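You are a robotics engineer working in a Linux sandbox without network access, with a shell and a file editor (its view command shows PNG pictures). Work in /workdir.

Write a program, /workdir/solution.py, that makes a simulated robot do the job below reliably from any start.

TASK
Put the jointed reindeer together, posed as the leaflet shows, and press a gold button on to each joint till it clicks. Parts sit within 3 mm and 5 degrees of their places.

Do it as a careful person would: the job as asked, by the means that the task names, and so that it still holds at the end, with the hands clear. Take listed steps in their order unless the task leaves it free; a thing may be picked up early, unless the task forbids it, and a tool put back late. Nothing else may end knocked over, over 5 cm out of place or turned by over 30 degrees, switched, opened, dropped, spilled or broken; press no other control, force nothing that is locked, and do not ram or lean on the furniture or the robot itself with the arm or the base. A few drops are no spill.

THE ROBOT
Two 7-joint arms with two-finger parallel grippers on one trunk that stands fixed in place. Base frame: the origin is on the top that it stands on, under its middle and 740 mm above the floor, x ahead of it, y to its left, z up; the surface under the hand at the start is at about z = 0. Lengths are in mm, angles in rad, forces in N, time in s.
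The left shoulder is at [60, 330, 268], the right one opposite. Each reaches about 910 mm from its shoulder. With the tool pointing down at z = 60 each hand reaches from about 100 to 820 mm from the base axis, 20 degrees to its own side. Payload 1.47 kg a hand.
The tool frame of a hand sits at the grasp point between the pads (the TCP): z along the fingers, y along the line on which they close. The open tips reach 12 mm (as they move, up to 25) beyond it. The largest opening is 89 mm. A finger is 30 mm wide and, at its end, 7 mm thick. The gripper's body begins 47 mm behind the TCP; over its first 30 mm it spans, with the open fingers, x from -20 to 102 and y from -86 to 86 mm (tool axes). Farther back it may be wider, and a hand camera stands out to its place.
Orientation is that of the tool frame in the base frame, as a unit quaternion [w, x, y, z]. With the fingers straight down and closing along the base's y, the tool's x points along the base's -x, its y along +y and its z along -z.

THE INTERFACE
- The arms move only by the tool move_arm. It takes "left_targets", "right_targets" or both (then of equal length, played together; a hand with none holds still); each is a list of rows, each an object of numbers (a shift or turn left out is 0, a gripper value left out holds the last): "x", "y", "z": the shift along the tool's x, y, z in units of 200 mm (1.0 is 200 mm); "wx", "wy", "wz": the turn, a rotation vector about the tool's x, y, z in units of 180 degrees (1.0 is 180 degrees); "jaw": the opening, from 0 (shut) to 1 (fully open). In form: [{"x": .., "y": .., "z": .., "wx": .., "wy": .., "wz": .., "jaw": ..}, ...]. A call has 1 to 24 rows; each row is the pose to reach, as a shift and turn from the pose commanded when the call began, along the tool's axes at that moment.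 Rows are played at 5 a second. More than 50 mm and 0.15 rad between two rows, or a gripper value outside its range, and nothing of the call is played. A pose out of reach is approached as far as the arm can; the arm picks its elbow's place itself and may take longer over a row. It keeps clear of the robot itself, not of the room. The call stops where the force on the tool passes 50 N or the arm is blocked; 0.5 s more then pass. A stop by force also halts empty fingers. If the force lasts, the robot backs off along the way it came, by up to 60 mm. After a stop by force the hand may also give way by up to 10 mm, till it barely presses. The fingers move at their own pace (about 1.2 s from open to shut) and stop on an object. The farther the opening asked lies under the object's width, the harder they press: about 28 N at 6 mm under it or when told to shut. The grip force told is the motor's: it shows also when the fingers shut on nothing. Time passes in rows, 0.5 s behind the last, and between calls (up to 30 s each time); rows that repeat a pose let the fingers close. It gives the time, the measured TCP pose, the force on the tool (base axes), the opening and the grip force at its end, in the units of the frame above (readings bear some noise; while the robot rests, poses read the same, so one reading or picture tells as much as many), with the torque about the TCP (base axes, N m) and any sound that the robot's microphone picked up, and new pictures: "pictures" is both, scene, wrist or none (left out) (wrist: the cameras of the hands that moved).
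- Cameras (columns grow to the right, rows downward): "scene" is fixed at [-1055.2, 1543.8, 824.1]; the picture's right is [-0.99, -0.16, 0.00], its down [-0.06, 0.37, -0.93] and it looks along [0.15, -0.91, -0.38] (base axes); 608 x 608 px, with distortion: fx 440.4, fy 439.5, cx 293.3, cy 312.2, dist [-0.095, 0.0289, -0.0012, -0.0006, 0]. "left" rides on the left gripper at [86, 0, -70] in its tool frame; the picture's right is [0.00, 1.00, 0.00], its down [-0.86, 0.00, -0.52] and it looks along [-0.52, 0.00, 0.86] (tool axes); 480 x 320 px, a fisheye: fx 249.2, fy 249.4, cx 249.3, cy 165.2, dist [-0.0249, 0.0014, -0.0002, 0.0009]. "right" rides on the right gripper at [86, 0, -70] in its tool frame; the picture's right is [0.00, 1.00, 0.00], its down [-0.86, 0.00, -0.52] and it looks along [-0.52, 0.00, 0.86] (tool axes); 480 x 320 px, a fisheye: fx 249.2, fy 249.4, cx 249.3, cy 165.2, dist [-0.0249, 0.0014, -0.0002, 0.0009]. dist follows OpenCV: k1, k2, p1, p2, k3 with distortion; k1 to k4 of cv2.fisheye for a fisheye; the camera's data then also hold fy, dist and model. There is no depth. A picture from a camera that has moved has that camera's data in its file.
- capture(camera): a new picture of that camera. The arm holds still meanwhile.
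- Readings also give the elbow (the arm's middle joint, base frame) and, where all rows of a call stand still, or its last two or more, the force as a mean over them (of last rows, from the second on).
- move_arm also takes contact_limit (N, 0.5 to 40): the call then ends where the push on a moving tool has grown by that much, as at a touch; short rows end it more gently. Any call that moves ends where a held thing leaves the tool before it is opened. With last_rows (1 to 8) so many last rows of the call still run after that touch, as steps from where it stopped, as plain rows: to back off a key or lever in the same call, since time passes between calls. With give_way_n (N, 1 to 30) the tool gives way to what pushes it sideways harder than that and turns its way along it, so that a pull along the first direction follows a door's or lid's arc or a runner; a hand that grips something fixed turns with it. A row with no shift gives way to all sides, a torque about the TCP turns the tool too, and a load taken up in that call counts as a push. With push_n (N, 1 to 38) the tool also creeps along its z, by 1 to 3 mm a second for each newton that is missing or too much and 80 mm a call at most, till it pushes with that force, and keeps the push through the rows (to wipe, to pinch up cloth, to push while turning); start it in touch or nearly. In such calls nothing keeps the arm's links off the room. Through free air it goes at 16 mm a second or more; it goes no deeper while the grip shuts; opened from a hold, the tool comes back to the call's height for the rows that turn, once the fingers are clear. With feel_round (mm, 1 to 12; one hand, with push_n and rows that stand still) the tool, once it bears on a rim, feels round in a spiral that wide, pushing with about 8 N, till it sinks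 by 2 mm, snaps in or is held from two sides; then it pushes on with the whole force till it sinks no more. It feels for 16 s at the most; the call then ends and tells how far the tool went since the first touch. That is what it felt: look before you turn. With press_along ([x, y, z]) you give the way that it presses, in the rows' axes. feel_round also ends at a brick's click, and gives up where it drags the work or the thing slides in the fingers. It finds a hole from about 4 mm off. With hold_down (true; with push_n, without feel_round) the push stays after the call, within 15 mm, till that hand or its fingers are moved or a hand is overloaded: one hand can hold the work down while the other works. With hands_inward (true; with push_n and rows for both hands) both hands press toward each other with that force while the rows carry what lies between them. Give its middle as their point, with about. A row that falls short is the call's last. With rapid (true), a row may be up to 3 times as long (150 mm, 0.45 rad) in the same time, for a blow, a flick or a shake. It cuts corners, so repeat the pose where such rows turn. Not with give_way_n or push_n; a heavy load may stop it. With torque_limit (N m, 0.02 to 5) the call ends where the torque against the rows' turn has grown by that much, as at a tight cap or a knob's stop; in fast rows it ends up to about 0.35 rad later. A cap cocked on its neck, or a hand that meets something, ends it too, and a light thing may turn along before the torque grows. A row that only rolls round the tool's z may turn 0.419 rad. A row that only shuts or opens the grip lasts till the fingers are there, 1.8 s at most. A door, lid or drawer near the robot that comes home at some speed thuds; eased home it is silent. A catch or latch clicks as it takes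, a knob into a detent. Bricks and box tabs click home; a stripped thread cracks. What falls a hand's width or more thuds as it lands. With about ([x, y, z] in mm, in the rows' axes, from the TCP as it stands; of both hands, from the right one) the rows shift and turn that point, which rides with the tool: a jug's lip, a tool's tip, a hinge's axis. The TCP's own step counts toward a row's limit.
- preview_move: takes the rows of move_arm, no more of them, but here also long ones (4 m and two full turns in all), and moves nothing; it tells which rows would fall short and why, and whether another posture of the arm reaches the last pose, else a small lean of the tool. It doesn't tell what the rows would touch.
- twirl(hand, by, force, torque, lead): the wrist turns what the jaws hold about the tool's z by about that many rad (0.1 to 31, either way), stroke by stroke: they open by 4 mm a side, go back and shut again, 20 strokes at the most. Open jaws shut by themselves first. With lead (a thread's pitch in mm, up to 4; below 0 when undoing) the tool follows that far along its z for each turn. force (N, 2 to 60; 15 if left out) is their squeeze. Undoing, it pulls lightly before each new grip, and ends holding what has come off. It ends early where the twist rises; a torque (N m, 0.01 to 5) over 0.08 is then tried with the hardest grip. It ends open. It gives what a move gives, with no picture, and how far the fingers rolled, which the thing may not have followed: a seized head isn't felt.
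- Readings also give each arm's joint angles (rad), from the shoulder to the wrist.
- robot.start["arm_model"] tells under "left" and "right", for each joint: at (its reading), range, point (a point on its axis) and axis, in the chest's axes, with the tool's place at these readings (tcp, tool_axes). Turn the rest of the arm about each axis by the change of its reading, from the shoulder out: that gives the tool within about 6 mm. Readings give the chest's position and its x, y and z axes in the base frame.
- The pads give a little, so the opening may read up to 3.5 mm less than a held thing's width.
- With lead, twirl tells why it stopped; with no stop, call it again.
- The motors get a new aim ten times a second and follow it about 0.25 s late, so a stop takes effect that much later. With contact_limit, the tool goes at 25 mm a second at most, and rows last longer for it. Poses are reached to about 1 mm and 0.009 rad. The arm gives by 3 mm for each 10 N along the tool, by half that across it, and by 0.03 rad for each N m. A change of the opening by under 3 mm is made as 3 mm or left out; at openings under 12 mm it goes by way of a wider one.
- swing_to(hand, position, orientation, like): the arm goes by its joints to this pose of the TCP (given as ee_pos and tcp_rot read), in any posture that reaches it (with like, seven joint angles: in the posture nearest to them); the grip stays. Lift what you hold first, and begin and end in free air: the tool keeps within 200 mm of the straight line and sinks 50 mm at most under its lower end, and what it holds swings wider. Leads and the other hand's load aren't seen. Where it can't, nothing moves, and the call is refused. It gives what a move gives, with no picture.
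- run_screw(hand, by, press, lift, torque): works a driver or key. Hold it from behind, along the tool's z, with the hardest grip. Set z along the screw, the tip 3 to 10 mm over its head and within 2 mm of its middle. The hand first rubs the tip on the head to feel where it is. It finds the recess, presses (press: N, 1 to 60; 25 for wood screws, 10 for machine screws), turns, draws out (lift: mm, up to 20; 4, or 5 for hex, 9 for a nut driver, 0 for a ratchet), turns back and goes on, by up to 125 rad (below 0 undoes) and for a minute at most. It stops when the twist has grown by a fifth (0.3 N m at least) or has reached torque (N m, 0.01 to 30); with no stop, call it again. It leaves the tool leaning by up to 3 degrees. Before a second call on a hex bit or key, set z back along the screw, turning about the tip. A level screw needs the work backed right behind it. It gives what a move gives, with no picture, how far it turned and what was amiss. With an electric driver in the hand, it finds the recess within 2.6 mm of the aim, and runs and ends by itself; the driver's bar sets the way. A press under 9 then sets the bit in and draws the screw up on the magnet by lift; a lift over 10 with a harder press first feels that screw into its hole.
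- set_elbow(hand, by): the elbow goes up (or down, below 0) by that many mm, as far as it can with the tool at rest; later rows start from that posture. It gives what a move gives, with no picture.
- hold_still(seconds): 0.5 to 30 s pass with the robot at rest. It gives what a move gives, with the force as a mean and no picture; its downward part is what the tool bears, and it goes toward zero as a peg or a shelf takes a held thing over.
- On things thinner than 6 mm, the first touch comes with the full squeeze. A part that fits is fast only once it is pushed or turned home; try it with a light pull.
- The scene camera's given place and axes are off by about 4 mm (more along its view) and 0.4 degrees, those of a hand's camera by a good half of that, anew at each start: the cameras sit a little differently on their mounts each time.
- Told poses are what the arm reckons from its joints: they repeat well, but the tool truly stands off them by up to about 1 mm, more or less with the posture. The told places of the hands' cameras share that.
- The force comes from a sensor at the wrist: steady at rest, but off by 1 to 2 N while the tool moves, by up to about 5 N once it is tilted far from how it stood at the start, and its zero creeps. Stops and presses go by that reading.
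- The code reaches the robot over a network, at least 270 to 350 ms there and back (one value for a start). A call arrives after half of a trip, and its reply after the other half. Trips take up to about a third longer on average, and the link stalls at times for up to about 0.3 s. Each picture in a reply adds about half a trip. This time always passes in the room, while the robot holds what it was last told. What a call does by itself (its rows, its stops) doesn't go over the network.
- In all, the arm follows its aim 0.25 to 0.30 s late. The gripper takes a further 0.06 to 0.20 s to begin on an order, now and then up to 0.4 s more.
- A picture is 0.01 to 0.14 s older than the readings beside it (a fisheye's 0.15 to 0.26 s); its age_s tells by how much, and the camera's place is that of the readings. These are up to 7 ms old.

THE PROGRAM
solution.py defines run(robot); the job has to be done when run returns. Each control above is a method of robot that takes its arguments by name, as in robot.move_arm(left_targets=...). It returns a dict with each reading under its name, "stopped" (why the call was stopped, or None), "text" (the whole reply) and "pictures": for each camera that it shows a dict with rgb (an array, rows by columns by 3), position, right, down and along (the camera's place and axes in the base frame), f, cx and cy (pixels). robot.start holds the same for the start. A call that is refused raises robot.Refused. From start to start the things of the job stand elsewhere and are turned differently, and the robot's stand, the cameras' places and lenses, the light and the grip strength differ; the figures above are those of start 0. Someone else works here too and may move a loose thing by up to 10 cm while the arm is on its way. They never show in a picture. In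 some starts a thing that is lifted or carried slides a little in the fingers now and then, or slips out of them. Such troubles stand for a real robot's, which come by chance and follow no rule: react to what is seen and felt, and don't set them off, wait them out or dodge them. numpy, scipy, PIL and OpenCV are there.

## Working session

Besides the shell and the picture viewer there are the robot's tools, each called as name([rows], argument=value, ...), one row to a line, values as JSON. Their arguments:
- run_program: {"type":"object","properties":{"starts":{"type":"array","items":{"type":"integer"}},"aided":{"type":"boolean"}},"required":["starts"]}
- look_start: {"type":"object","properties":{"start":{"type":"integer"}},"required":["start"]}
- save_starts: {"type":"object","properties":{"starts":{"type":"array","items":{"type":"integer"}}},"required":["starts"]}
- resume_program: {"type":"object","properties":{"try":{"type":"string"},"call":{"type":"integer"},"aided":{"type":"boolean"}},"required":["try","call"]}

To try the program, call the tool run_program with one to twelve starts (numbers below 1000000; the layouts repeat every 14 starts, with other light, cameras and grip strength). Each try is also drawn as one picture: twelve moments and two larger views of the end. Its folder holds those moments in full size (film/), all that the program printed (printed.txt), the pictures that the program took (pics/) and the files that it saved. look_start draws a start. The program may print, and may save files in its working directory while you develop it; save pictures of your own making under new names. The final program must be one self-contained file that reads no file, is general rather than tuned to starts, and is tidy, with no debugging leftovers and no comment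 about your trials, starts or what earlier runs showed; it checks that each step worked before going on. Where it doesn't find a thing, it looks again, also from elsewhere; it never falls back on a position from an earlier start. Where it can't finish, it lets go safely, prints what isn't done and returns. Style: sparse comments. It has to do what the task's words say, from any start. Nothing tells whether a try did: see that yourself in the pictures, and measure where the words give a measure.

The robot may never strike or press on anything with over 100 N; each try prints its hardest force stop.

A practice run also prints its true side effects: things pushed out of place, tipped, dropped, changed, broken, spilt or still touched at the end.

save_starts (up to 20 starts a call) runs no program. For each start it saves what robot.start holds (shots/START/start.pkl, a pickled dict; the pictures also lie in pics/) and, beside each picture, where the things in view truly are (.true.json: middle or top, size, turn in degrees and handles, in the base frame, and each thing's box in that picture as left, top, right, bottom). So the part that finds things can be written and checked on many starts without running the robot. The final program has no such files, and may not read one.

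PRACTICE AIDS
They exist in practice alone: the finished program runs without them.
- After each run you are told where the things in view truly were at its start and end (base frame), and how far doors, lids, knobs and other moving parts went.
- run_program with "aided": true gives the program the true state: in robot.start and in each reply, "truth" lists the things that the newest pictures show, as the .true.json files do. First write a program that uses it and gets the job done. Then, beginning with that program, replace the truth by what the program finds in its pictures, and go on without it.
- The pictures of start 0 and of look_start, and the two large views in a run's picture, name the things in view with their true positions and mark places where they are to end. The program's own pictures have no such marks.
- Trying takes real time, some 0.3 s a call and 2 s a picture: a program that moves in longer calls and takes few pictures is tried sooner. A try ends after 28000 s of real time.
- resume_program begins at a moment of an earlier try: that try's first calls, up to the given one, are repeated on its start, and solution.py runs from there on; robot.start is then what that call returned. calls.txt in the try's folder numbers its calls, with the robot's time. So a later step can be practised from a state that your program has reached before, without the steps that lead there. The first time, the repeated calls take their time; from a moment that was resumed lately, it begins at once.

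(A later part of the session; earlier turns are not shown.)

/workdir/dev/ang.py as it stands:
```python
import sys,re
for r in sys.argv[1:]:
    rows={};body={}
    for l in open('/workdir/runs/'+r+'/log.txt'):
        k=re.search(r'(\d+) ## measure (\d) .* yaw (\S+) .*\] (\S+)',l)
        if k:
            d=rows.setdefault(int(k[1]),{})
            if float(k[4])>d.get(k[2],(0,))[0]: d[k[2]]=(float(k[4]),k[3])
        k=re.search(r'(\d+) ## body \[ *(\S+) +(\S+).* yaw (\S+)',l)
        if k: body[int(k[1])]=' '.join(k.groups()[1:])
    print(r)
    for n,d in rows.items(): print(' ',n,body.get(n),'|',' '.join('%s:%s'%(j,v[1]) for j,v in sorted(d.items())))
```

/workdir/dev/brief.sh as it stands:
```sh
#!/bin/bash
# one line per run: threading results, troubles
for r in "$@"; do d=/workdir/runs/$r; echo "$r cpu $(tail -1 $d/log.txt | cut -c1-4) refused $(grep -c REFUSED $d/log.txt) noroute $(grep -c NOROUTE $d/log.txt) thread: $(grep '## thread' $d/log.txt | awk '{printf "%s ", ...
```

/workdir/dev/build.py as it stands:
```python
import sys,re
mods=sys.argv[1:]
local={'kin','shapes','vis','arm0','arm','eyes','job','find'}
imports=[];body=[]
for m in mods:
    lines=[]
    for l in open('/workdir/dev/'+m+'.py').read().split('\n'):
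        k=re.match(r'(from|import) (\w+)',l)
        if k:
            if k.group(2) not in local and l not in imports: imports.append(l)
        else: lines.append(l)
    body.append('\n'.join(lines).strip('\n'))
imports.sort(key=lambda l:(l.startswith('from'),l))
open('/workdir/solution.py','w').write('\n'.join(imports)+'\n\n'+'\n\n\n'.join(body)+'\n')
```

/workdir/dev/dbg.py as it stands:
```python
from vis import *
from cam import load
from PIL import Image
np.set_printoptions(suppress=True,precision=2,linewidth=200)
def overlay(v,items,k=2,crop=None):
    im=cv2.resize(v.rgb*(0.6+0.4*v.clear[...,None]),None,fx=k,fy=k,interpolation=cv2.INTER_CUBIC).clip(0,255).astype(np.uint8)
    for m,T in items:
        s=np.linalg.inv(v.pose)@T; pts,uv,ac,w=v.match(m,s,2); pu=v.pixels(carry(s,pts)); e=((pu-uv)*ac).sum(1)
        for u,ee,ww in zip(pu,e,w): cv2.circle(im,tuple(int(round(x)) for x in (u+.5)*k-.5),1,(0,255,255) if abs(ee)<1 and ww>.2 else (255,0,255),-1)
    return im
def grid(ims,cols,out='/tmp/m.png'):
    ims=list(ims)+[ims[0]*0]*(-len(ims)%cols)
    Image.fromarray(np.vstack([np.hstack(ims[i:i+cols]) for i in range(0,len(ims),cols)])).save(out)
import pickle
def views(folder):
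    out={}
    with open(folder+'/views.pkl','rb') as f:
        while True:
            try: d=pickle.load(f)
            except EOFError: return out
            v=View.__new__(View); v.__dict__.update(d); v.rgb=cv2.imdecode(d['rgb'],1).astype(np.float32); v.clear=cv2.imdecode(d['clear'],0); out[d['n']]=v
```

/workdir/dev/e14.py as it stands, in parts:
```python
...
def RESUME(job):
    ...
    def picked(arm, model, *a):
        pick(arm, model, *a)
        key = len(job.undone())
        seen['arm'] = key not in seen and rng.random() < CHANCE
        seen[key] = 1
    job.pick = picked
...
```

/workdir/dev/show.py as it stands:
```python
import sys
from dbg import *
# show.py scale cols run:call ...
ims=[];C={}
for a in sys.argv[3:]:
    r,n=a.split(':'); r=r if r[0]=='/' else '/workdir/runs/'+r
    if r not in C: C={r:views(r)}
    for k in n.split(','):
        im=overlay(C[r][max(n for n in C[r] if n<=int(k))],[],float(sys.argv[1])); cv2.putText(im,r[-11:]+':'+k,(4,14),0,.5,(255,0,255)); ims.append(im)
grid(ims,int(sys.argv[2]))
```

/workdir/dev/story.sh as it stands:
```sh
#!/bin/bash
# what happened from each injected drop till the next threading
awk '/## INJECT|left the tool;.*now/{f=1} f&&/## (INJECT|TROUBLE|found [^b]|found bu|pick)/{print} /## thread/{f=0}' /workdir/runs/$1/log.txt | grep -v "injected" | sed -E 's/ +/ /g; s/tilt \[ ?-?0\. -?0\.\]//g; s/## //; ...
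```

```bash
cd /workdir/runs; bash ../dev/story.sh 035_start197; bash ../dev/brief.sh 035_start197 035_start104 | grep -v injected; cd ../dev; sed -i 's/        pick(arm, model, \*a)/        square = pick(arm, model, *a)/; s/        seen\[key\] = 1/        seen[key] = 1\n        return square/' e14.py; head -14 e14.py; python3 build.py kin shapes vis arm dbg0 job e14
```

```text
33 92 INJECT hind leg [212.3 -170.5 74. ]
35 100 found hind leg 0.6 [179.2 -147.0 16. ] yaw 58.4  [0. 0. 1.]
36 109 pick hind leg [-0.8 0.4 -0. ] yaw 1.3  0.3 [-2.3 -37. 21.5] yaw 77.3 
36 109 pick free [179.5 -147.4 18.1] yaw 58.2 tilt [-0.1 9. ] 0.9
39 129 found hind leg 0.9 [104.1 170.5 4. ] yaw -18.0  [0. 0. 1.]
39 134 pick hind leg [-0.1 0.6 -0. ] yaw 0.0  0.9 [-2.3 -37. 21.5] yaw 77.3 
50 185 INJECT hind leg [234.9 -127.4 72.6]
51 192 found hind leg 0.6 [194.8 -119.8 16. ] yaw 82.2  [0. 0. 1.]
51 196 pick hind leg [-1.1 2.1 -0. ] yaw 2.7  0.3 [-2.3 -37. 21.5] yaw 77.3 
52 196 pick free [195.0 -120.0 17.9] yaw 82.0 tilt [0.3 8.5] 0.9
53 212 found hind leg 0.8 [117.2 108.0 4. ] yaw -137.4  [0. 0. 1.]
54 220 pick hind leg [0.2 -0.0 -0. ] yaw 0.1  0.9 [-2.3 -37. 21.5] yaw -102.7 
60 270 INJECT foreleg [241.6 -72.3 65.9]
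62 280 found foreleg 0.7 [200.4 -67.0 16. ] yaw 80.2  [0. 0. 1.]
62 284 pick foreleg [0.1 1.1 -0. ] yaw 0.1  0.4 [1. -40. 21.5] yaw 91.5 
63 284 pick free [200.7 -66.9 17.3] yaw 80.2 tilt [0.1 8.8] 0.9
64 299 found foreleg 0.8 [112.0 102.1 4. ] yaw -151.0  [0. 0. 1.]
66 311 pick foreleg [-0.0 0.9 -0. ] yaw 0.2  1.0 [1. -40. 21.5] yaw 91.5 
79 360 INJECT foreleg [237.1 -27. 77.3]
82 367 found foreleg 0.6 [197.7 -40.2 16. ] yaw 105.2  [0. 0. 1.]
82 371 pick foreleg [0.9 0.2 -0. ] yaw -0.2  0.3 [1. -40. 21.5] yaw 91.5 
83 371 pick free [197.8 -39.2 18.7] yaw 104.7 tilt [0.3 9.6] 0.8
84 386 found foreleg 0.8 [111.7 101.9 4. ] yaw -151.1  [0. 0. 1.]
86 396 pick foreleg [-0.5 0.8 -0. ] yaw 0.1  1.0 [1. -40. 21.5] yaw 91.5 
89 442 INJECT tail [132.5 -162.1 81.3]
93 450 found tail 0.7 [145.9 -148.6 16. ] yaw 133.3  [0. 0. 1.]
94 456 pick tail [0.4 0.5 -0. ] yaw 1.6  0.5 [-2.5 32.7 21.9] yaw -85.6 tilt [-0.6 0. ]
95 456 pick free [144.9 -148.6 16.6] yaw 130.4 tilt [-12.4 -14.2] 0.9
99 471 found tail 0.9 [81.7 -151.4 4. ] yaw 24.1  [0. 0. 1.]
100 478 pick tail [-1.0 1.6 0. ] yaw -0.2  1.0 [-1.3 19. 21.5] yaw -85.6 
104 495 INJECT tail [134.4 -169.6 69.3]
107 504 found tail 0.8 [153.2 -158.3 4. ] yaw 133.0  [0. 0. 1.]
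108 508 pick tail [-0.2 0.3 0. ] yaw -1.3  0.5 [-2.5 32.7 21.9] yaw -85.6 tilt [-0.6 0. ]
108 508 pick free [151.7 -159.6 14.9] yaw 137.8 tilt [15.8 -15.1] 0.9
110 523 found tail 0.9 [303.1 -272.4 4. ] yaw -63.9  [0. 0. 1.]
110 527 pick tail [0.1 0.5 0. ] yaw -0.3  1.0 [-1.3 19. 21.5] yaw -85.6 
113 570 INJECT head [160.9 -11.7 60.5]
116 579 found head 0.6 [174.6 -22.2 4. ] yaw 72.2  [0. 0. 1.]
116 583 pick head [3.9 6.8 0. ] yaw 1.5  0.3 [8. 16.6 21.3] yaw -115.8 
118 583 pick free [173.6 -22.9 17.7] yaw 70.9 tilt [-6.5 -5.7] 0.9
120 599 found head 0.9 [127.9 113.2 4. ] yaw 85.6  [0. 0. 1.]
121 603 pick head [-0.1 -0.5 -0. ] yaw 0.0  0.9 [8. 16.6 21.3] yaw -115.8 
035_start197 cpu  122 refused 9 noroute 0 thread: 0.3 0.3 0.2 0.1 8.6 0.2 0.3 
  624 179.49 -90.17 80.4 | 0:-1.4 1:0.2 2:0.2 3:0.1 4:0.3 5:0.2
035_start104 cpu   89 refused 7 noroute 0 thread: 0.4 0.2 0.4 0.5 0.8 0.7 
  565 206.24 9.15 -98.0 | 0:-0.3 1:-0.4 2:0.2 3:0.3 4:-0.6 5:0.2
from job import *
CHANCE = 0.5
def RESUME(job):
    robot = job.arms[0].robot
    rng, f, seen = np.random.default_rng(int(abs(robot.start['pictures']['left']['f']) * 1000)), robot.swing_to, {}
    pick = job.pick
    def picked(arm, model, *a):
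        square = pick(arm, model, *a)
        key = len(job.undone())
        seen['arm'] = key not in seen and rng.random() < CHANCE
        seen[key] = 1
        return square
    job.pick = picked
    def g(hand, **k):
```

run_program(starts=[99,104,100], aided=true)

```text
start 99: the program ran to its end; ended at 639 s after 374 calls; force stops 0; side effects: none; picture: runs/036_start99/film.png
truly, at the start (base frame, mm): reindeer body middle [144.0, -75.0, 7.0], turned 93.0 degrees; reindeer hind leg middle [215.0, -455.0, 14.0], turned 91.0 degrees; reindeer hind leg middle [213.0, -341.0, 14.0], turned 91.0 degrees; reindeer foreleg middle [214.0, -397.0, 14.0], turned 91.0 degrees; reindeer foreleg middle [212.0, -283.0, 14.0], turned 91.0 degrees; reindeer tail middle [231.0, 81.0, 14.0], turned 91.0 degrees; reindeer head middle [214.0, 177.0, 14.0], turned 91.0 degrees; snap button middle [288.0, 18.0, 5.0], turned 99.0 degrees; snap button middle [288.0, -201.0, 5.0], turned 69.0 degrees; snap button middle [312.0, 105.0, 5.0], turned 107.0 degrees; snap button middle [331.0, -169.0, 5.0], turned 91.0 degrees; snap button middle [368.0, 130.0, 5.0], turned 87.0 degrees; snap button middle [372.0, -349.0, 5.0], turned 56.0 degrees; ribbed rest middle [214.0, -369.0, 6.0], turned -179.0 degrees; ribbed rest middle [218.0, 137.0, 6.0], turned -179.0 degrees
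truly, at the end (base frame, mm): reindeer body middle [209.0, -106.0, 7.0], turned 120.0 degrees; reindeer hind leg middle [270.0, -94.0, 5.0], turned 121.0 degrees; reindeer hind leg middle [290.0, -142.0, 5.0], turned 99.0 degrees; reindeer foreleg middle [218.0, -13.0, 5.0], turned 144.0 degrees; reindeer foreleg middle [248.0, -55.0, 5.0], turned 121.0 degrees; reindeer tail middle [305.0, -111.0, 2.0], turned 134.0 degrees; reindeer head middle [214.0, 177.0, 14.0], turned 91.0 degrees; snap button middle [288.0, 18.0, 5.0], turned 99.0 degrees; snap button middle [288.0, -201.0, 5.0], turned 69.0 degrees; snap button middle [312.0, 105.0, 5.0], turned 107.0 degrees; snap button middle [331.0, -169.0, 5.0], turned 91.0 degrees; snap button middle [368.0, 130.0, 5.0], turned 87.0 degrees; snap button middle [372.0, -349.0, 5.0], turned 56.0 degrees; ribbed rest middle [214.0, -369.0, 6.0], turned -179.0 degrees; ribbed rest middle [218.0, 137.0, 6.0], turned -179.0 degrees
truly, parts that move: red mailer right inner wall turns from 90 (shut) to 0 (open) degrees: 0 at the start, 0 to 0 on the way, 0 at the end; red mailer right wall top turns from 90 (shut) to 0 (open) degrees: 0 at the start, 0 to 0 on the way, 0 at the end
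Trying again: injected drop of the tail
Trying again: the fingers met something
Trying again: the fingers met something
Trying again: the fingers met something
Trying again: the fingers met something
Trying again: the fingers met something
Trying again: the fingers met something
Trying again: the fingers met something
Trying again: the fingers met something
Trying again: the fingers met something
Not done: tail, head, button on the hind leg, button on the hind leg, button on the foreleg, button on the foreleg, button on the tail, button on the head

start 104: the program ran to its end; ended at 1061 s after 567 calls; force stops 0; side effects: none; picture: runs/036_start104/film.png
truly, at the start (base frame, mm): reindeer body middle [208.0, 11.0, 7.0], turned -98.0 degrees; reindeer hind leg middle [191.0, 385.0, 14.0], turned -85.0 degrees; reindeer hind leg middle [201.0, 272.0, 14.0], turned -85.0 degrees; reindeer foreleg middle [196.0, 328.0, 14.0], turned -85.0 degrees; reindeer foreleg middle [205.0, 214.0, 14.0], turned -85.0 degrees; reindeer tail middle [253.0, -197.0, 14.0], turned -115.0 degrees; reindeer head middle [227.0, -290.0, 14.0], turned -115.0 degrees; leaflet middle [511.0, -23.0, 131.0], turned -94.0 degrees; ribbed rest middle [241.0, -253.0, 6.0], turned -25.0 degrees; ribbed rest middle [198.0, 300.0, 6.0], turned 5.0 degrees
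truly, at the end (base frame, mm): reindeer body middle [207.0, 12.0, 7.0], turned -98.0 degrees; reindeer hind leg middle [152.0, 43.0, 5.0], turned -99.0 degrees; reindeer hind leg middle [165.0, 91.0, 5.0], turned -120.0 degrees; reindeer foreleg middle [143.0, -56.0, 5.0], turned -74.0 degrees; reindeer foreleg middle [144.0, -4.0, 5.0], turned -97.0 degrees; reindeer tail middle [248.0, 86.0, 6.0], turned -51.0 degrees; reindeer head middle [248.0, -87.0, 5.0], turned -107.0 degrees; snap button middle [235.0, 73.0, 13.0], turned -75.0 degrees; snap button middle [17.0, 141.0, 5.0], turned -47.0 degrees; snap button middle [211.0, 22.0, 9.0], turned -117.0 degrees; snap button middle [25.0, 257.0, 5.0], turned -110.0 degrees; snap button middle [217.0, -51.0, 13.0], turned 76.0 degrees; snap button middle [20.0, 209.0, 5.0], turned -77.0 degrees; ribbed rest middle [198.0, 300.0, 6.0], turned 5.0 degrees; ribbed rest middle [241.0, -253.0, 6.0], turned -25.0 degrees; leaflet middle [511.0, -23.0, 131.0], turned -94.0 degrees
truly, parts that move: red mailer right inner wall turns from 90 (shut) to 0 (open) degrees: 0 at the start, 0 to 0 on the way, 0 at the end
Trying again: injected drop of the tail
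Trying again: injected drop of the head
Trying again: injected drop of the button
Trying again: the fingers missed
Trying again: the arm fell short
Trying again: the arm fell short
Trying again: the arm fell short
Trying again: the arm fell short
Trying again: the arm fell short
Trying again: the arm fell short
Trying again: the arm fell short
Trying again: the arm fell short
Trying again: the arm fell short
Trying again: the arm fell short
While clearing the hands: the arm fell short
While clearing the hands: the arm fell short
While clearing the hands: the arm fell short
Not done: button on the hind leg, button on the hind leg, button on the foreleg, button on the foreleg

start 100: the program ran to its end; ended at 1990 s after 1111 calls; force stops 0; side effects: none; picture: runs/036_start100/film.png
truly, at the start (base frame, mm): reindeer body middle [192.0, 2.0, 7.0], turned -87.0 degrees; reindeer hind leg middle [186.0, 339.0, 14.0], turned -84.0 degrees; reindeer hind leg middle [198.0, 226.0, 14.0], turned -84.0 degrees; reindeer foreleg middle [192.0, 282.0, 14.0], turned -84.0 degrees; reindeer foreleg middle [204.0, 169.0, 14.0], turned -84.0 degrees; reindeer tail middle [233.0, -185.0, 14.0], turned -58.0 degrees; reindeer head middle [297.0, -258.0, 14.0], turned -58.0 degrees; leaflet middle [501.0, -8.0, 131.0], turned -88.0 degrees; ribbed rest middle [273.0, -226.0, 6.0], turned 32.0 degrees; ribbed rest middle [195.0, 254.0, 6.0], turned 6.0 degrees
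truly, at the end (base frame, mm): reindeer body middle [214.0, 19.0, 7.0], turned -93.0 degrees; reindeer hind leg middle [157.0, 44.0, 6.0], turned -92.0 degrees; reindeer hind leg middle [165.0, 94.0, 6.0], turned -116.0 degrees; reindeer foreleg middle [168.0, -71.0, 5.0], turned -40.0 degrees; reindeer foreleg middle [156.0, 10.0, 6.0], turned -111.0 degrees; reindeer tail middle [247.0, 97.0, 6.0], turned -44.0 degrees; reindeer head middle [263.0, -77.0, 6.0], turned -103.0 degrees; snap button middle [236.0, 83.0, 13.0], turned -64.0 degrees; snap button middle [193.0, -4.0, 13.0], turned 118.0 degrees; snap button middle [200.0, 76.0, 13.0], turned -13.0 degrees; snap button middle [187.0, -24.0, 9.0], turned -96.0 degrees; snap button middle [230.0, -43.0, 13.0], turned -35.0 degrees; snap button middle [196.0, 42.0, 13.0], turned 42.0 degrees; ribbed rest middle [273.0, -226.0, 6.0], turned 32.0 degrees; ribbed rest middle [195.0, 254.0, 6.0], turned 6.0 degrees; leaflet middle [501.0, -8.0, 131.0], turned -88.0 degrees
Trying again: injected drop of the tail
Trying again: the fingers missed
Trying again: the fingers met something
Trying again: the fingers met something
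Trying again: the fingers met something
Trying again: injected drop of the head
Trying again: the button has slid in the fingers
Trying again: injected drop of the button
Trying again: the fingers met something
Trying again: the fingers missed
Trying again: injected drop of the button
Trying again: the fingers met something
Trying again: the fingers met something
Trying again: the fingers met something
Trying again: the fingers met something
Trying again: the fingers met something
Trying again: the fingers met something
Trying again: the fingers met something
Trying again: the fingers met something
Trying again: the fingers missed
Trying again: the fingers missed
Not done: button on the foreleg
```

```bash
cd /workdir/runs; bash ../dev/story.sh 036_start99 | head -30; echo; bash ../dev/story.sh 036_start104 | tail -28; n=$(grep -n "fell short" 036_start104/log.txt | head -1 | cut -d: -f1); sed -n "$((n-14)),$((n+6))p" 036_start104/log.txt | cut -c1-330
```

```text
53 213 INJECT tail [296.2 -113.8 101.3] -0.9
55 220 found tail 0.9 [316.5 -95.7 4. ] yaw 135.4  [0. 0. 1.]
55 224 pick tail [-0.2 0.0 0. ] yaw 0.0  1.0 [-1.3 19. 21.5] yaw -85.6 
55 226 TROUBLE the fingers met something
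57 234 found tail 0.9 [316.4 -96.1 4. ] yaw 135.3  [0. 0. 1.]
57 238 pick tail [0.1 -0.0 0. ] yaw -0.1  1.0 [-1.3 19. 21.5] yaw 94.4 
57 240 TROUBLE the fingers met something
60 255 found tail 0.9 [316.3 -96.2 4. ] yaw 135.4  [0. 0. 1.]
60 259 pick tail [-0.0 -0.3 0. ] yaw -0.1  1.0 [-1.3 19. 21.5] yaw -85.6 
60 261 TROUBLE the fingers met something
63 284 found tail 0.9 [317.9 -97.2 4. ] yaw 134.7  [0. 0. 1.]
63 288 pick tail [0.4 0.3 -0. ] yaw 0.0  1.0 [-1.3 19. 21.5] yaw 94.4 
63 290 TROUBLE the fingers met something
65 298 found tail 0.9 [317.6 -97.1 4. ] yaw 134.7  [0. 0. 1.]
65 302 pick tail [-0.2 -0.2 0. ] yaw -0.1  1.0 [-1.3 19. 21.5] yaw -85.6 
65 304 TROUBLE the fingers met something
67 313 found tail 0.9 [318.1 -97.1 4. ] yaw 134.7  [0. 0. 1.]
67 317 pick tail [0.1 0.2 0. ] yaw 0.0  1.0 [-2.5 32.7 21.9] yaw -85.6 tilt [-0.6 0. ]
67 319 TROUBLE the fingers met something
69 327 found tail 0.9 [317.8 -97.2 4. ] yaw 134.8  [0. 0. 1.]
69 331 pick tail [0.0 -0.1 0. ] yaw -0.1  1.0 [0.5 -7.7 21.9] yaw -85.6 tilt [0.6 0. ]
69 333 TROUBLE the fingers met something
71 341 found tail 0.9 [317.9 -97.1 4. ] yaw 134.7  [0. 0. 1.]
72 349 pick tail [0.6 -0.3 -0. ] yaw -0.2  1.0 [0.5 -7.7 21.9] yaw 94.4 tilt [-0.6 0. ]
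72 351 TROUBLE the fingers met something
73 359 found tail 0.9 [317.4 -96.0 4. ] yaw 134.6  [0. 0. 1.]
73 363 pick tail [-0.3 0.2 -0. ] yaw 0.2  1.0 [-2.5 32.7 21.9] yaw 94.4 tilt [0.6 0. ]
73 365 TROUBLE the fingers met something

47 200 INJECT tail [285.4 -47.7 79.0] -0.9
49 207 found tail 0.9 [266.8 -57.1 4. ] yaw -71.7  [0. 0. 1.]
49 211 pick tail [-0.0 0. 0. ] yaw -0.0  1.0 [-1.3 19. 21.5] yaw -85.6 
54 249 INJECT head [259.0 -255.7 65.4] -0.9
58 261 found head 0.6 [244.6 -243.0 4. ] yaw -108.1  [0. 0. 1.]
61 270 pick head [3.2 8.1 0. ] yaw -2.2  0.3 [8. 16.6 21.3] yaw -115.8 
62 270 pick free [245.3 -242. 17.7] yaw -109.0 tilt [-1. -8.1] 0.9
64 285 found head 0.9 [109.4 -130.7 4. ] yaw -64.3  [0. 0. 1.]
64 289 pick head [0.1 0.3 0. ] yaw -0.0  0.9 [8. 16.6 21.3] yaw -115.8 
69 332 INJECT button [186.5 -6.2 75.4] -0.9
74 350 found button 0.6 [209.5 26.5 12.3 ] yaw -0.0  [0. 0. -1.]
75 354 pick button [0.1 1.1 -0. ] yaw 0.0  0.8 [-1.9 6.4 21.5] yaw 106.8 tilt [-32.4 0. ]
75 359 TROUBLE the fingers missed
79 374 found button 0.2 [211.5 21.6 12.3 ] yaw -0.0  [0. 0. 1.]
88 380 found button 0.9 [19.9 -74.4 8.3 ] yaw 0.0  [0. 0. 1.]
93 388 pick button [0.0 0.2 0. ] yaw -0.0  1.0 [3.2 -5.8 21.5] yaw 119.0 tilt [32.4 0. ]
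95 404 found button 0.9 [135.8 -116.2 8.3 ] yaw 0.0  [0. 0. 1.]
99 413 pick button [0.2 -0.3 -0. ] yaw 0.0  0.9 [0. 0. 19.1] yaw -123.2 
 127  498    seen button 0.25 [113.38  54.31   8.3 ] yaw 0.0 tilt [-0. -0.] [0. 0. 1.]
 127  498    seen button 0.21 [133.52  51.94   8.3 ] yaw 0.0 tilt [-0. -0.] [0. 0. 1.]
 127  498    seen button 0.11 [121.35  -1.37   8.3 ] yaw -180.0 tilt [0. 0.] [1. 0. 0.]
 127  498    seen button 0.12 [ 87.54 285.88   8.3 ] yaw -0.0 tilt [-0.  0.] [0. 0. 1.]
 127  498 ## found button 0.96 [ 25.26 214.61   8.3 ] yaw 0.0 tilt [-0.  0.] [0. 0. 1.]
 128  499 left move [-72.8 214.1  87.5] err [ 0.1  0.3 -0.7] f [ 0.4 -0.3  0.9] w 69.7 clr 53 time: 942.9
 128  500 left move [-72.8 214.1  87.5] err [ 0.2 -0.  -0.1] f [ 0.1 -0.4  0.6] w 26.7 clr 58 time: 944.8
 128  500 plans [(19.8, 26), (20.7, 25), (21.6, 33), (21.9, 31)]
 129  501 left swing [-128.  125.  105.] [ 2.12 -0.37  0.58  2.81 -0.46  0.87  2.67] dq 0.01 clr 61 time: 947.3
 129  502 left swing [-171.   57.  121.] [ 1.98 -0.33  0.55  2.8  -1.01  0.57  2.69] dq 0.07 clr 33 time: 948.9
 129  503 left swing [-197.   50.  114.] [ 1.84 -0.29  0.53  2.8  -1.55  0.26  2.7 ] dq 0.03 clr 49 time: 950.7
 129  504 left swing [-156.  106.   75.] [ 1.66 -0.24  0.49  2.79 -2.26 -0.13  2.72] dq 0.27 clr 46 time: 952.5
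 129  505 left swing [-10. 179.  62.] [ 1.48 -0.19  0.45  2.79 -2.98 -0.53  2.73] dq 0.06 clr 26 time: 954.6
 129  506 left move [ 25.3 214.6  49.5] err [-4.2 -4.1  1.9] f [ 0.2 -1.  -0.1] w 26.7 clr 1 time: 955.9 / left hand out of reach, approached as far as the arm can: row 2 (row 2: the arm would meet the robot's body; short by 6.0 mm and 0.0 rad)
 129  506 ## TROUBLE the arm fell short
 129  507 left move [ 21.1 210.5  71.4] err [-0.3  0.  -0.4] f [ 0.1 -0.9 -0.1] w 26.7 clr 2 time: 957.5
 129  508 left move [-43.6 183.7  71.4] err [-0.2 -0.4 -0.9] f [ 0.  -1.   0.2] w 26.7 clr 23 time: 959.6
 129  508 plans [(3.7, 80), (4.0, 80), (4.4, 72), (4.4, 80)]
 135  508 NOROUTE 36.0 - [ 1.1  -0.28  0.9   2.76 -2.74 -0.61  2.6 ] [ 0.26 -0.44  0.6   2.46 -2.72 -0.79  2.68]
 139  508 NOROUTE 36.0 - [ 1.1  -0.28  0.9   2.76 -2.74 -0.61  2.6 ] [ 0.04 -0.53  0.73  2.48 -2.55 -0.85  2.49]
 142  509 left swing [-184.  131.  102.] [ 1.39 -0.49  1.09  2.64 -2.59 -0.32  2.53] dq 0.15 clr 58 time: 973.9
```

```bash
cd /workdir/runs; n=$(grep -n "fell short" 036_start104/log.txt | head -1 | cut -d: -f1); sed -n "$((n+6)),\$p" 036_start104/log.txt | grep -v "seen\|measure" | cut -c1-290 | head -64; grep -A4 "## pick tail" 036_start99/log.txt | grep "move" | cut -c1-250 | head -20;  python3 ../dev/show.py 1.5 2 036_start99:220,224,259,317
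```

```text
 142  509 left swing [-184.  131.  102.] [ 1.39 -0.49  1.09  2.64 -2.59 -0.32  2.53] dq 0.15 clr 58 time: 973.9
 142  510 left swing [-255.  150.  331.] [ 1.63 -0.56  0.62  2.16 -2.58 -0.93  2.6 ] dq 0.03 clr 78 time: 975.7
 142  511 left swing [-161.  234.  547.] [ 1.87 -0.63  0.15  1.67 -2.57 -1.53  2.66] dq 0.08 clr 67 time: 977.5
 142  512 left swing [-41.  91. 516.] [ 1.35 -0.61  0.03  1.82 -2.56 -1.39  2.53] dq 0.11 clr 43 time: 979.2
 142  513 left swing [148.  65. 475.] [ 0.82 -0.59 -0.09  1.98 -2.55 -1.26  2.39] dq 0.08 clr 89 time: 980.9
 142  514 left swing [206.  73. 196.] [ 0.5  -0.27  0.28  2.41 -2.74 -0.82  2.09] dq 0.05 clr 110 time: 982.5
 142  515 left move [206.   73.2 195.7] err [-0.3 -0.  -0.6] f [ 0.2 -0.9  0.6] w 69.9 clr 110 time: 985.0
 142  516 look
 143  516 ## found body 0.89 [206.58  11.64   4.  ] yaw -98.1 tilt [ 0. -0.] [0. 0. 1.]
 143  516 ## body [206.58  11.64   4.  ] yaw -98.1 tilt [ 0. -0.] 0.98
 143  516 plans [(2.1, 72), (2.5, 72), (2.9, 72), (3.4, 72)]
 143  517 left swing [207.  73. 196.] [ 0.4  -0.28  0.35  2.41 -2.71 -0.83  2.05] dq 0.01 clr 110 time: 987.6
 143  518 left move [206.6  73.  195.7] err [ 0.  -0.4 -0.5] f [ 0.2 -0.9  0.4] w 69.9 clr 110 time: 988.9
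 143  519 look
 144  519 ## found body 0.9 [206.88  11.58   4.  ] yaw -98.2 tilt [ 0. -0.] [0. 0. 1.]
 144  519 ## body [206.88  11.58   4.  ] yaw -98.3 tilt [ 0. -0.] 0.98
 145  519 plans [(6.0, 40), (6.2, 30), (6.4, 30), (6.4, 40)]
 145  520 left swing [147. 102. 136.] [ 0.92  0.03 -0.13  2.42 -2.73 -0.93  1.02] dq 0.23 clr 89 time: 993.7
 145  521 left swing [116. 165.  87.] [ 1.45  0.33 -0.61  2.44 -2.74 -1.02 -0.02] dq 0.04 clr 65 time: 996.0
 145  522 left move [ 97.7 172.8  87.5] err [ 0.1  0.1 -0.2] f [ 0.2 -1.7 -0.6] w 69.9 clr 53 time: 997.4
 145  523 look
 146  523 ## found button 0.95 [ 25.   214.48   8.3 ] yaw 0.0 tilt [ 0. -0.] [0. 0. 1.]
 148  524 left move [116.2 165.1  87.5] err [ 0.2 -0.3 -0.2] f [ 0.  -1.5 -0.5] w 69.9 clr 65 time: 1001.9
 148  525 left move [116.2 165.1  87.5] err [-0.1 -0.1 -0.2] f [-0.1 -1.5 -0.5] w 26.7 clr 76 time: 1003.6
 148  525 plans [(22.5, 32), (22.5, 33), (23.2, 30), (23.2, 34)]
 152  526 left swing [162.  55.  66.] [ 1.4   0.26 -0.66  2.46 -2.33 -0.74 -0.18] dq 0.05 clr 67 time: 1009.0
 152  527 left swing [ 167. -116.  150.] [ 1.55  0.18 -0.68  2.51 -1.46 -0.7  -0.58] dq 0.06 clr 82 time: 1011.0
 152  528 left swing [ 251. -184.  243.] [ 1.7   0.11 -0.7   2.55 -0.59 -0.67 -0.98] dq 0.12 clr 60 time: 1013.1
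 152  529 left swing [ 345. -139.  266.] [ 1.86  0.04 -0.73  2.6   0.28 -0.64 -1.39] dq 0.15 clr 81 time: 1015.1
 152  530 left swing [368. -27. 203.] [ 2.01 -0.04 -0.75  2.65  1.15 -0.61 -1.79] dq 0.27 clr 55 time: 1017.2
 152  531 left swing [273.  86. 107.] [ 2.16 -0.11 -0.77  2.69  2.02 -0.58 -2.19] dq 0.13 clr 84 time: 1019.3
 152  532 left swing [ 89. 151.  62.] [ 2.31 -0.18 -0.79  2.74  2.89 -0.54 -2.6 ] dq 0.02 clr 34 time: 1021.4
 152  533 left move [ 25.  214.5  49.5] err [ 1.1 -0.7 -0.1] f [ 0.1 -1.1  0.1] w 26.7 clr 8 time: 1023.3
 152  534 look
 152  534 ## pick button [-0.26  0.21 -0.  ] yaw 0.0 tilt [ 0. -0.] 0.94 [ 0.    0.   19.16] yaw -69.0 tilt [0. 0.]
 152  535 preview [ 24.74 214.69  27.46] every row is in reach
 152  536 left move [ 24.7 214.7  39.5] err [ 0.9 -1.   0.1] f [ 0.1 -1.1  0.2] w 26.7 clr 1 time: 1026.1
 152  537 left move [ 24.7 214.7  27.5] err [ 1.  -0.9  0.1] f [-0.1 -1.   0.1] w 26.7 clr 0 time: 1027.8
 152  538 left move [ 24.7 214.7  27.3] err [ 0.9 -0.8  0.4] f [-0.1 -1.1  0.2] w 26.7 clr 0 time: 1028.9
 152  539 left move [ 24.7 214.7  27.3] err [ 0.9 -0.9  0.3] f [-0.1 -1.2  0.2] w 13.5 clr 0 time: 1030.8
 152  540 left move [ 24.7 214.7  49.3] err [  0.9  -1.  -11.6] f [ 0.  -1.1  0. ] w 13.5 clr 2 time: 1032.2 / left hand out of reach, approached as far as the arm can: row 2 (row 2: the arm would meet the robot's body; short by 5.0 mm and 0.0 rad)
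 152  540 ## TROUBLE the arm fell short
 152  541 left move [ 25.6 213.7  37.7] err [-0.1  0.  -0.1] f [ 0.1 -1.2 -0.1] w 13.5 clr 2 time: 1033.7
 152  542 left move [ 25.6 213.7  57.7] err [ -0.3   0.1 -18.9] f [ 0.1 -0.9  0.1] w 13.5 clr 2 time: 1034.8 / left hand out of reach, approached as far as the arm can: row 1 (row 1: the arm would meet the robot's body; short by 6.0 mm and 0.0 rad)
 152  542 ## TROUBLE the arm fell short
 152  543 left move [ 25.3 213.8  38.8] err [ 0.  0. -0.] f [ 0.1 -1.1  0.1] w 13.5 clr 1 time: 1036.3
 152  544 left move [ 25.3 213.8  58.8] err [ -0.   0. -20.] f [ 0.  -1.   0.1] w 13.5 clr 1 time: 1037.4 / left hand out of reach, approached as far as the arm can: row 1 (row 1: the arm would meet the robot's body; short by 6.0 mm and 0.0 rad)
 152  544 ## TROUBLE the arm fell short
 152  545 left move [ 25.3 213.8  38.8] err [ 0.  0. -0.] f [-0.1 -1.1  0.1] w 13.5 clr 2 time: 1038.9
 152  546 left move [ 25.3 213.8  58.8] err [  0.2  -0.1 -18.4] f [ 0.1 -1.1 -0.1] w 13.5 clr 2 time: 1040.0 / left hand out of reach, approached as far as the arm can: row 1 (row 1: the arm would meet the robot's body; short by 6.0 mm and 0.0 rad)
 152  546 ## TROUBLE the arm fell short
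 152  547 left move [ 25.5 213.7  40.4] err [ 0.2  0.  -0.1] f [ 0.1 -1.2 -0.1] w 13.5 clr 2 time: 1041.5
 152  548 left move [ 25.5 213.7  60.4] err [  0.2   0.  -20.1] f [ 0.  -1.1 -0.1] w 13.5 clr 2 time: 1042.5 / left hand out of reach, approached as far as the arm can: row 1 (row 1: the arm would meet the robot's body; short by 7.0 mm and 0.0 rad)
 152  548 ## TROUBLE the arm fell short
 152  549 left move [ 25.7 213.7  40.3] err [0. 0. 0.] f [ 0.1 -0.9 -0.1] w 13.5 clr 2 time: 1044.1
 152  550 left move [ 25.7 213.7  60.3] err [ -0.   0. -20.] f [-0.1 -1.1 -0.2] w 13.5 clr 2 time: 1045.2 / left hand out of reach, approached as far as the arm can: row 1 (row 1: the arm would meet the robot's body; short by 7.0 mm and 0.0 rad)
 152  550 ## TROUBLE the arm fell short
 152  551 left move [ 25.7 213.7  40.3] err [0. 0. 0.] f [-0.1 -1.  -0.2] w 13.5 clr 2 time: 1046.7
 152  552 left move [ 25.7 213.7  60.3] err [ -0.   0. -20.] f [ 0.  -1.  -0.1] w 13.5 clr 2 time: 1047.7 / left hand out of reach, approached as far as the arm can: row 1 (row 1: the arm would meet the robot's body; short by 7.0 mm and 0.0 rad)
 152  552 ## TROUBLE the arm fell short
 152  553 left move [ 25.7 213.7  40.3] err [0. 0. 0.] f [ 0.  -1.  -0.1] w 13.5 clr 2 time: 1049.2
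 152  554 left move [ 25.7 213.7  60.3] err [ -0.   0. -20.] f [-0.1 -1.1 -0.1] w 13.5 clr 2 time: 1050.3 / left hand out of reach, approached as far as the arm can: row 1 (row 1: the arm would meet the robot's body; short by 7.0 mm and 0.0 rad)
 152  554 ## TROUBLE the arm fell short
 152  555 left move [ 25.7 213.7  40.3] err [0. 0. 0.] f [-0.1 -1.  -0.2] w 13.5 clr 2 time: 1051.9
  53  205 right move [230.9  81.3  49.6] err [-0.  -0.6 -0.3] f [-0.1  0.3 -0.2] w 34.9 clr 71 time: 374.3
  53  206 right move [230.9  81.3  37.6] err [-0.  -0.4  0.1] f [-0.1  0.4  0. ] w 34.9 clr 71 time: 376.1
  53  207 right move [230.9  81.3  37.4] err [-0.  -0.2  0.5] f [ 0.   0.4 -0.1] w 34.9 clr 71 time: 377.1
  53  208 right move [230.9  81.3  37.4] err [-0.  -0.2  0.5] f [0.  0.4 0.1] w 21.2 clr 71 time: 378.9
  55  225 right move [ 304.3 -110.4   37.6] err [ 0.1 -0.3  0.2] f [-0.1  0.4 -0.3] w 34.4 clr 67 time: 412.6
  55  226 right move [ 304.3 -110.4   25.6] err [ 0.6 -0.3  5.2] f [ 0.  -0.2  0.5] w 34.4 clr 67 time: 414.4 / stopped in row 5 (right hand): the force on the tool changed by as much as was asked; the commanded pose now lies on the row's line, as fa
  55  227 right move [ 304.3 -110.4   50.8] err [ 0.1 -0.5  0.2] f [-0.3  0.3 -0.3] w 34.4 clr 68 time: 415.8
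  57  239 right move [ 304.  -110.4   37.6] err [ 0.1 -0.2  0.1] f [-0.3  0.  -0.2] w 34.4 clr 75 time: 435.4
  57  240 right move [ 304.  -110.4   25.6] err [ 0.  -0.2  5. ] f [-0.2  0.2 -0.2] w 34.4 clr 78 time: 437.1 / stopped in row 5 (right hand): the force on the tool changed by as much as was asked; the commanded pose now lies on the row's line, as fa
  57  241 right move [ 304.  -110.4   50.6] err [-0.3  0.3  0.2] f [-0.1  0.5 -0.4] w 34.4 clr 72 time: 438.5
  60  260 right move [ 304.2 -110.5   37.6] err [ 0.3 -0.2 -0.3] f [-0.2  0.3 -0.2] w 34.4 clr 67 time: 469.6
  60  261 right move [ 304.2 -110.5   25.6] err [0.4 0.3 4.8] f [-0.1  0.2  0.1] w 34.4 clr 67 time: 471.4 / stopped in row 5 (right hand): the force on the tool changed by as much as was asked; the commanded pose now lies on the row's line, as far a
  60  262 right move [ 304.2 -110.5   50.4] err [-0.  -0.4  0.1] f [-0.2  0.4 -0.4] w 34.4 clr 68 time: 472.8
  63  289 right move [ 304.7 -111.5   37.6] err [ 0.1  0.1 -0.5] f [-0.2  0.4 -0.1] w 34.0 clr 75 time: 512.4
  63  290 right move [ 304.7 -111.5   25.6] err [0.5 0.2 4.9] f [0.1 0.  0.4] w 34.0 clr 78 time: 514.1 / stopped in row 5 (right hand): the force on the tool changed by as much as was asked; the commanded pose now lies on the row's line, as far alon
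  63  291 right move [ 304.7 -111.5   50.5] err [ 0.2  0.3 -0.1] f [ 0.1  0.5 -0.4] w 34.0 clr 72 time: 515.5
  65  303 right move [ 305.5 -111.5   37.6] err [ 0.1  0.2 -0.5] f [-0.1  0.4 -0.2] w 34.0 clr 68 time: 534.2
  65  304 right move [ 305.5 -111.5   25.6] err [-0.3 -0.2  4.8] f [-0.2  0.2  0.4] w 34.0 clr 68 time: 536.0 / stopped in row 5 (right hand): the force on the tool changed by as much as was asked; the commanded pose now lies on the row's line, as fa
  65  305 right move [ 305.5 -111.5   50.4] err [-0.1  0.2  0.3] f [ 0.   0.4 -0.2] w 34.0 clr 67 time: 537.4
  67  318 right move [ 296.5 -122.    37.9] err [ 0.  -0.3  0.2] f [-0.2  0.3 -0.2] w 34.0 clr 70 time: 558.5
```

View /tmp/m.png

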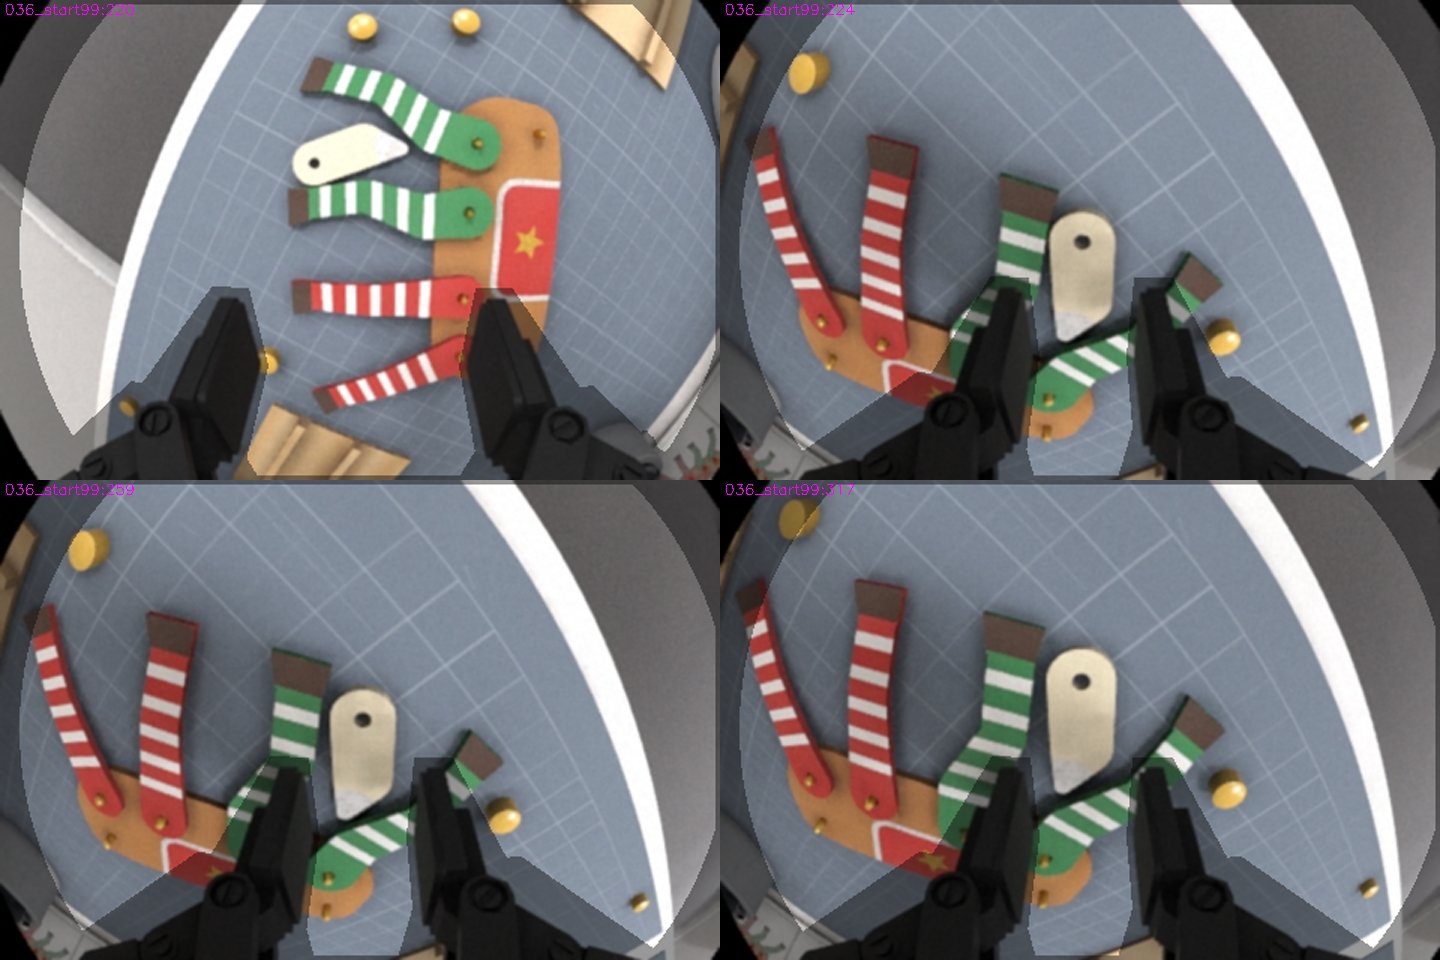

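```bash
cd /workdir/runs; bash ../dev/story.sh 036_start100 | cut -c1-110; grep -n "def choices" -A32 ../dev/kin.py; grep -n "def clearance" -A26 ../dev/kin.py
```

```text
51 217 INJECT tail [264.9 -25.5 76.6] -0.9
55 259 found tail 0.9 [251.6 -41.6 4. ] yaw -42.3  [0. 0. 1.]
55 264 pick tail [-0.0 2.7 0. ] yaw -0.2  0.8 [-1.3 19. 21.5] yaw -85.6 
56 264 pick free [251.8 -41.4 8.0] yaw -43.0 tilt [-5.2 -4.7] 0.9
56 269 TROUBLE the fingers missed
57 277 found tail 0.9 [262.8 -51.4 4. ] yaw -41.9  [0. 0. 1.]
57 281 pick tail [0. 1.6 0. ] yaw -0.2  0.9 [-1.3 19. 21.5] yaw -85.6 
57 283 TROUBLE the fingers met something
62 306 found tail 0.9 [262.7 -51.5 4. ] yaw -41.9  [0. 0. 1.]
63 311 pick tail [0.3 -1.9 0. ] yaw -0.4  0.9 [-1.3 19. 21.5] yaw 94.4 
63 313 TROUBLE the fingers met something
65 322 found tail 0.9 [263.1 -51.6 4. ] yaw -41.8  [0. 0. 1.]
65 326 pick tail [-0.1 1.8 0. ] yaw -0.2  0.9 [-1.3 19. 21.5] yaw -85.6 
65 328 TROUBLE the fingers met something
67 337 found tail 0.9 [262.9 -51.6 4. ] yaw -41.9  [0. 0. 1.]
67 341 pick tail [0.0 1.8 0. ] yaw 0.1  0.9 [-2.5 32.7 21.9] yaw -85.6 tilt [-0.6 0. ]
68 356 found tail 0.9 [327.2 23.9 4. ] yaw 116.6  [0. 0. 1.]
68 360 pick tail [0.0 -0.1 0. ] yaw -0.1  1.0 [-1.3 19. 21.5] yaw -85.6 
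74 405 INJECT head [270.0 -88.4 65.0] -0.9
76 412 found head 0.9 [249.2 -80.9 4. ] yaw -86.0  [0. 0. 1.]
76 416 pick head [-0.1 -0.2 -0. ] yaw -0.0  0.9 [8. 16.6 21.3] yaw -115.8 
104 568 INJECT button [209.4 -19.4 125.8] -0.8
110 584 found button 0.7 [222.5 -29.2 12.3 ] yaw 0.0  [0. 0. 1.]
110 588 pick button [-0.2 -0.1 0. ] yaw -0.0  1.0 [6.7 0.2 21.5] yaw -178.2 tilt [32.4 0. ]
110 590 TROUBLE the fingers met something
116 603 found button 0.7 [222.3 -29.3 12.3 ] yaw 0.0  [0. 0. 1.]
116 607 pick button [-0.0 -0.2 -0. ] yaw 0.0  1.0 [6.3 -2.1 21.5] yaw 160.9 tilt [32.4 0. ]
116 612 TROUBLE the fingers missed
120 623 found button 0.9 [132.8 -130.9 8.3 ] yaw 0.0  [0. 0. 1.]
120 627 pick button [-0.1 -0.3 -0. ] yaw 0.0  0.9 [0. 0. 19.1] yaw -166.6 
169 724 INJECT button [133.5 95.8 62.9] -0.9
172 736 found button 0.8 [133.8 94.8 8.3 ] yaw -0.0  [0. 0. 1.]
173 740 pick button [5. -1.4 0. ] yaw 0.0  0.6 [0. 0. 19.1] yaw 168.5 
173 740 pick free [133.8 95.0 15.4] yaw 0.0 tilt [2.6 -1.2] 0.9
279:    def choices(self, poses, now=None, keep=10):
280-        """(cost, posture at the first pose) of the ways to run through the poses in straight lines."""
281-        def cost(path):
282-            return self.strain(path) + (0 if now is None else np.abs(path[:, 0] - now) @ EFFORT)
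283-
284-        q = self.chain.postures(poses[-1])
285-        first = cost(q[:, None])
286-        picked = []
287-        while len(picked) < keep and np.isfinite(first).any():
288-            picked.append(q[first.argmin()])
289-            first[np.abs(q - picked[-1]).max(1) < 0.2] = np.inf
290-        if not picked:
291-            return []
292-        path = np.array(picked)[:, None]
293-        for pose in poses[-2::-1]:
294-            path = np.concatenate([self.chain.follow(path[:, 0], pose)[:, ::-1], path], 1)
295-        q = path[:, 0]
296-        total = cost(path) + np.maximum(TRAVEL_GAP - self.clearance(q), 0)
297-        good = np.isfinite(total) & (norm(self.chain.pose(q)[0] - poses[0][:3, 3]) < 2)
298-        return list(zip(total[good], q[good]))
299-
300-    def route(self, start, goal, rng, wanted, known):
301-        """Postures that lead from start to goal along straight lines in joint space with the wanted margins, or None.
302-
303-        Ways that keep the hand low and pointing down are tried first, postures known from earlier ways last."""
304-        ends = np.array([start, goal])
305-        have = self.margins(ends)
306-
307-        def free(a, b):
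308-            q = np.linspace(a, b, int(np.abs(b - a) @ EFFORT / 0.035) + 2)
309-            away = np.maximum(np.abs(q[:, None] - ends)[..., :6].max(-1, keepdims=True) - 0.1, 0)
310-            bad = np.flatnonzero((self.margins(q) < np.minimum((have + 25 * away).min(1), wanted) - 2).any(1))
311-            return (q[-1], True) if not len(bad) else (q[max(bad[0] - 2, 0)], False)
253:    def clearance(self, q):
254-        c, r, link = self.chain.balls(q, self.hand)
255-        padded = r + np.minimum(0.4 * r, 13)
256-        out = [self.room.gap(c, r).min(-1), (c[..., link < 7, 2] - r[link < 7]).min(-1) - 40,
257-               self.guard_gap(c[..., link == 7, :], r[link == 7]) + LEAST_GAP]
258-        for a, balls in ((link > 1, self.fixed), (link > 2, self.chain.foot)):
259-            out.append(gaps(c[..., a, :], padded[a], balls[:, :3], balls[:, 3]).min((-1, -2)))
260-        for a, b in ((link > 4, link < 3), (link == 7, (link == 3) | (link == 4))):
261-            out.append(gaps(c[..., a, :], padded[a], c[..., b, :], r[b]).min((-1, -2)))
262-        return np.min(out, 0)
263-
264-    def margins(self, q):
265-        """Clearance, height over the table, and how far the tool is inside the mat's edge."""
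266-        c, r, link = self.chain.balls(q, self.hand)
267-        height = (c[..., 2] - r)[..., link > 2].min(-1)
268-        return np.c_[self.clearance(q), height, inset(self.room.mat, self.chain.pose(q)[0])]
269-
270-    def strain(self, path):
271-        """How tight and how awkward runs of postures are; infinite where they can't be played."""
272-        clear, slack, q = self.clearance(path).min(1), self.chain.slack(path).min(1), path[:, 0]
273-        elbow, swivel = self.chain.elbow(q)
274-        total = (np.maximum(35 - clear, 0) ** 2 / 80 + np.maximum(0.3 - slack, 0) * 15 + np.maximum(480 - elbow, 0) / 60
275-                 + 0.7 * np.abs(q[:, 4]) + 2 * np.maximum(np.abs(q[:, 2]) - 1.2, 0) + 5 * np.maximum(1.5 - q[:, 3], 0)
276-                 + 2 * np.abs(np.diff(path, axis=1)).sum(1)[:, :6].max(1))
277-        return np.where((clear > LEAST_GAP) & (slack > 0.06) & (swivel < SWIVEL), total, np.inf)
278-
279-    def choices(self, poses, now=None, keep=10):
```

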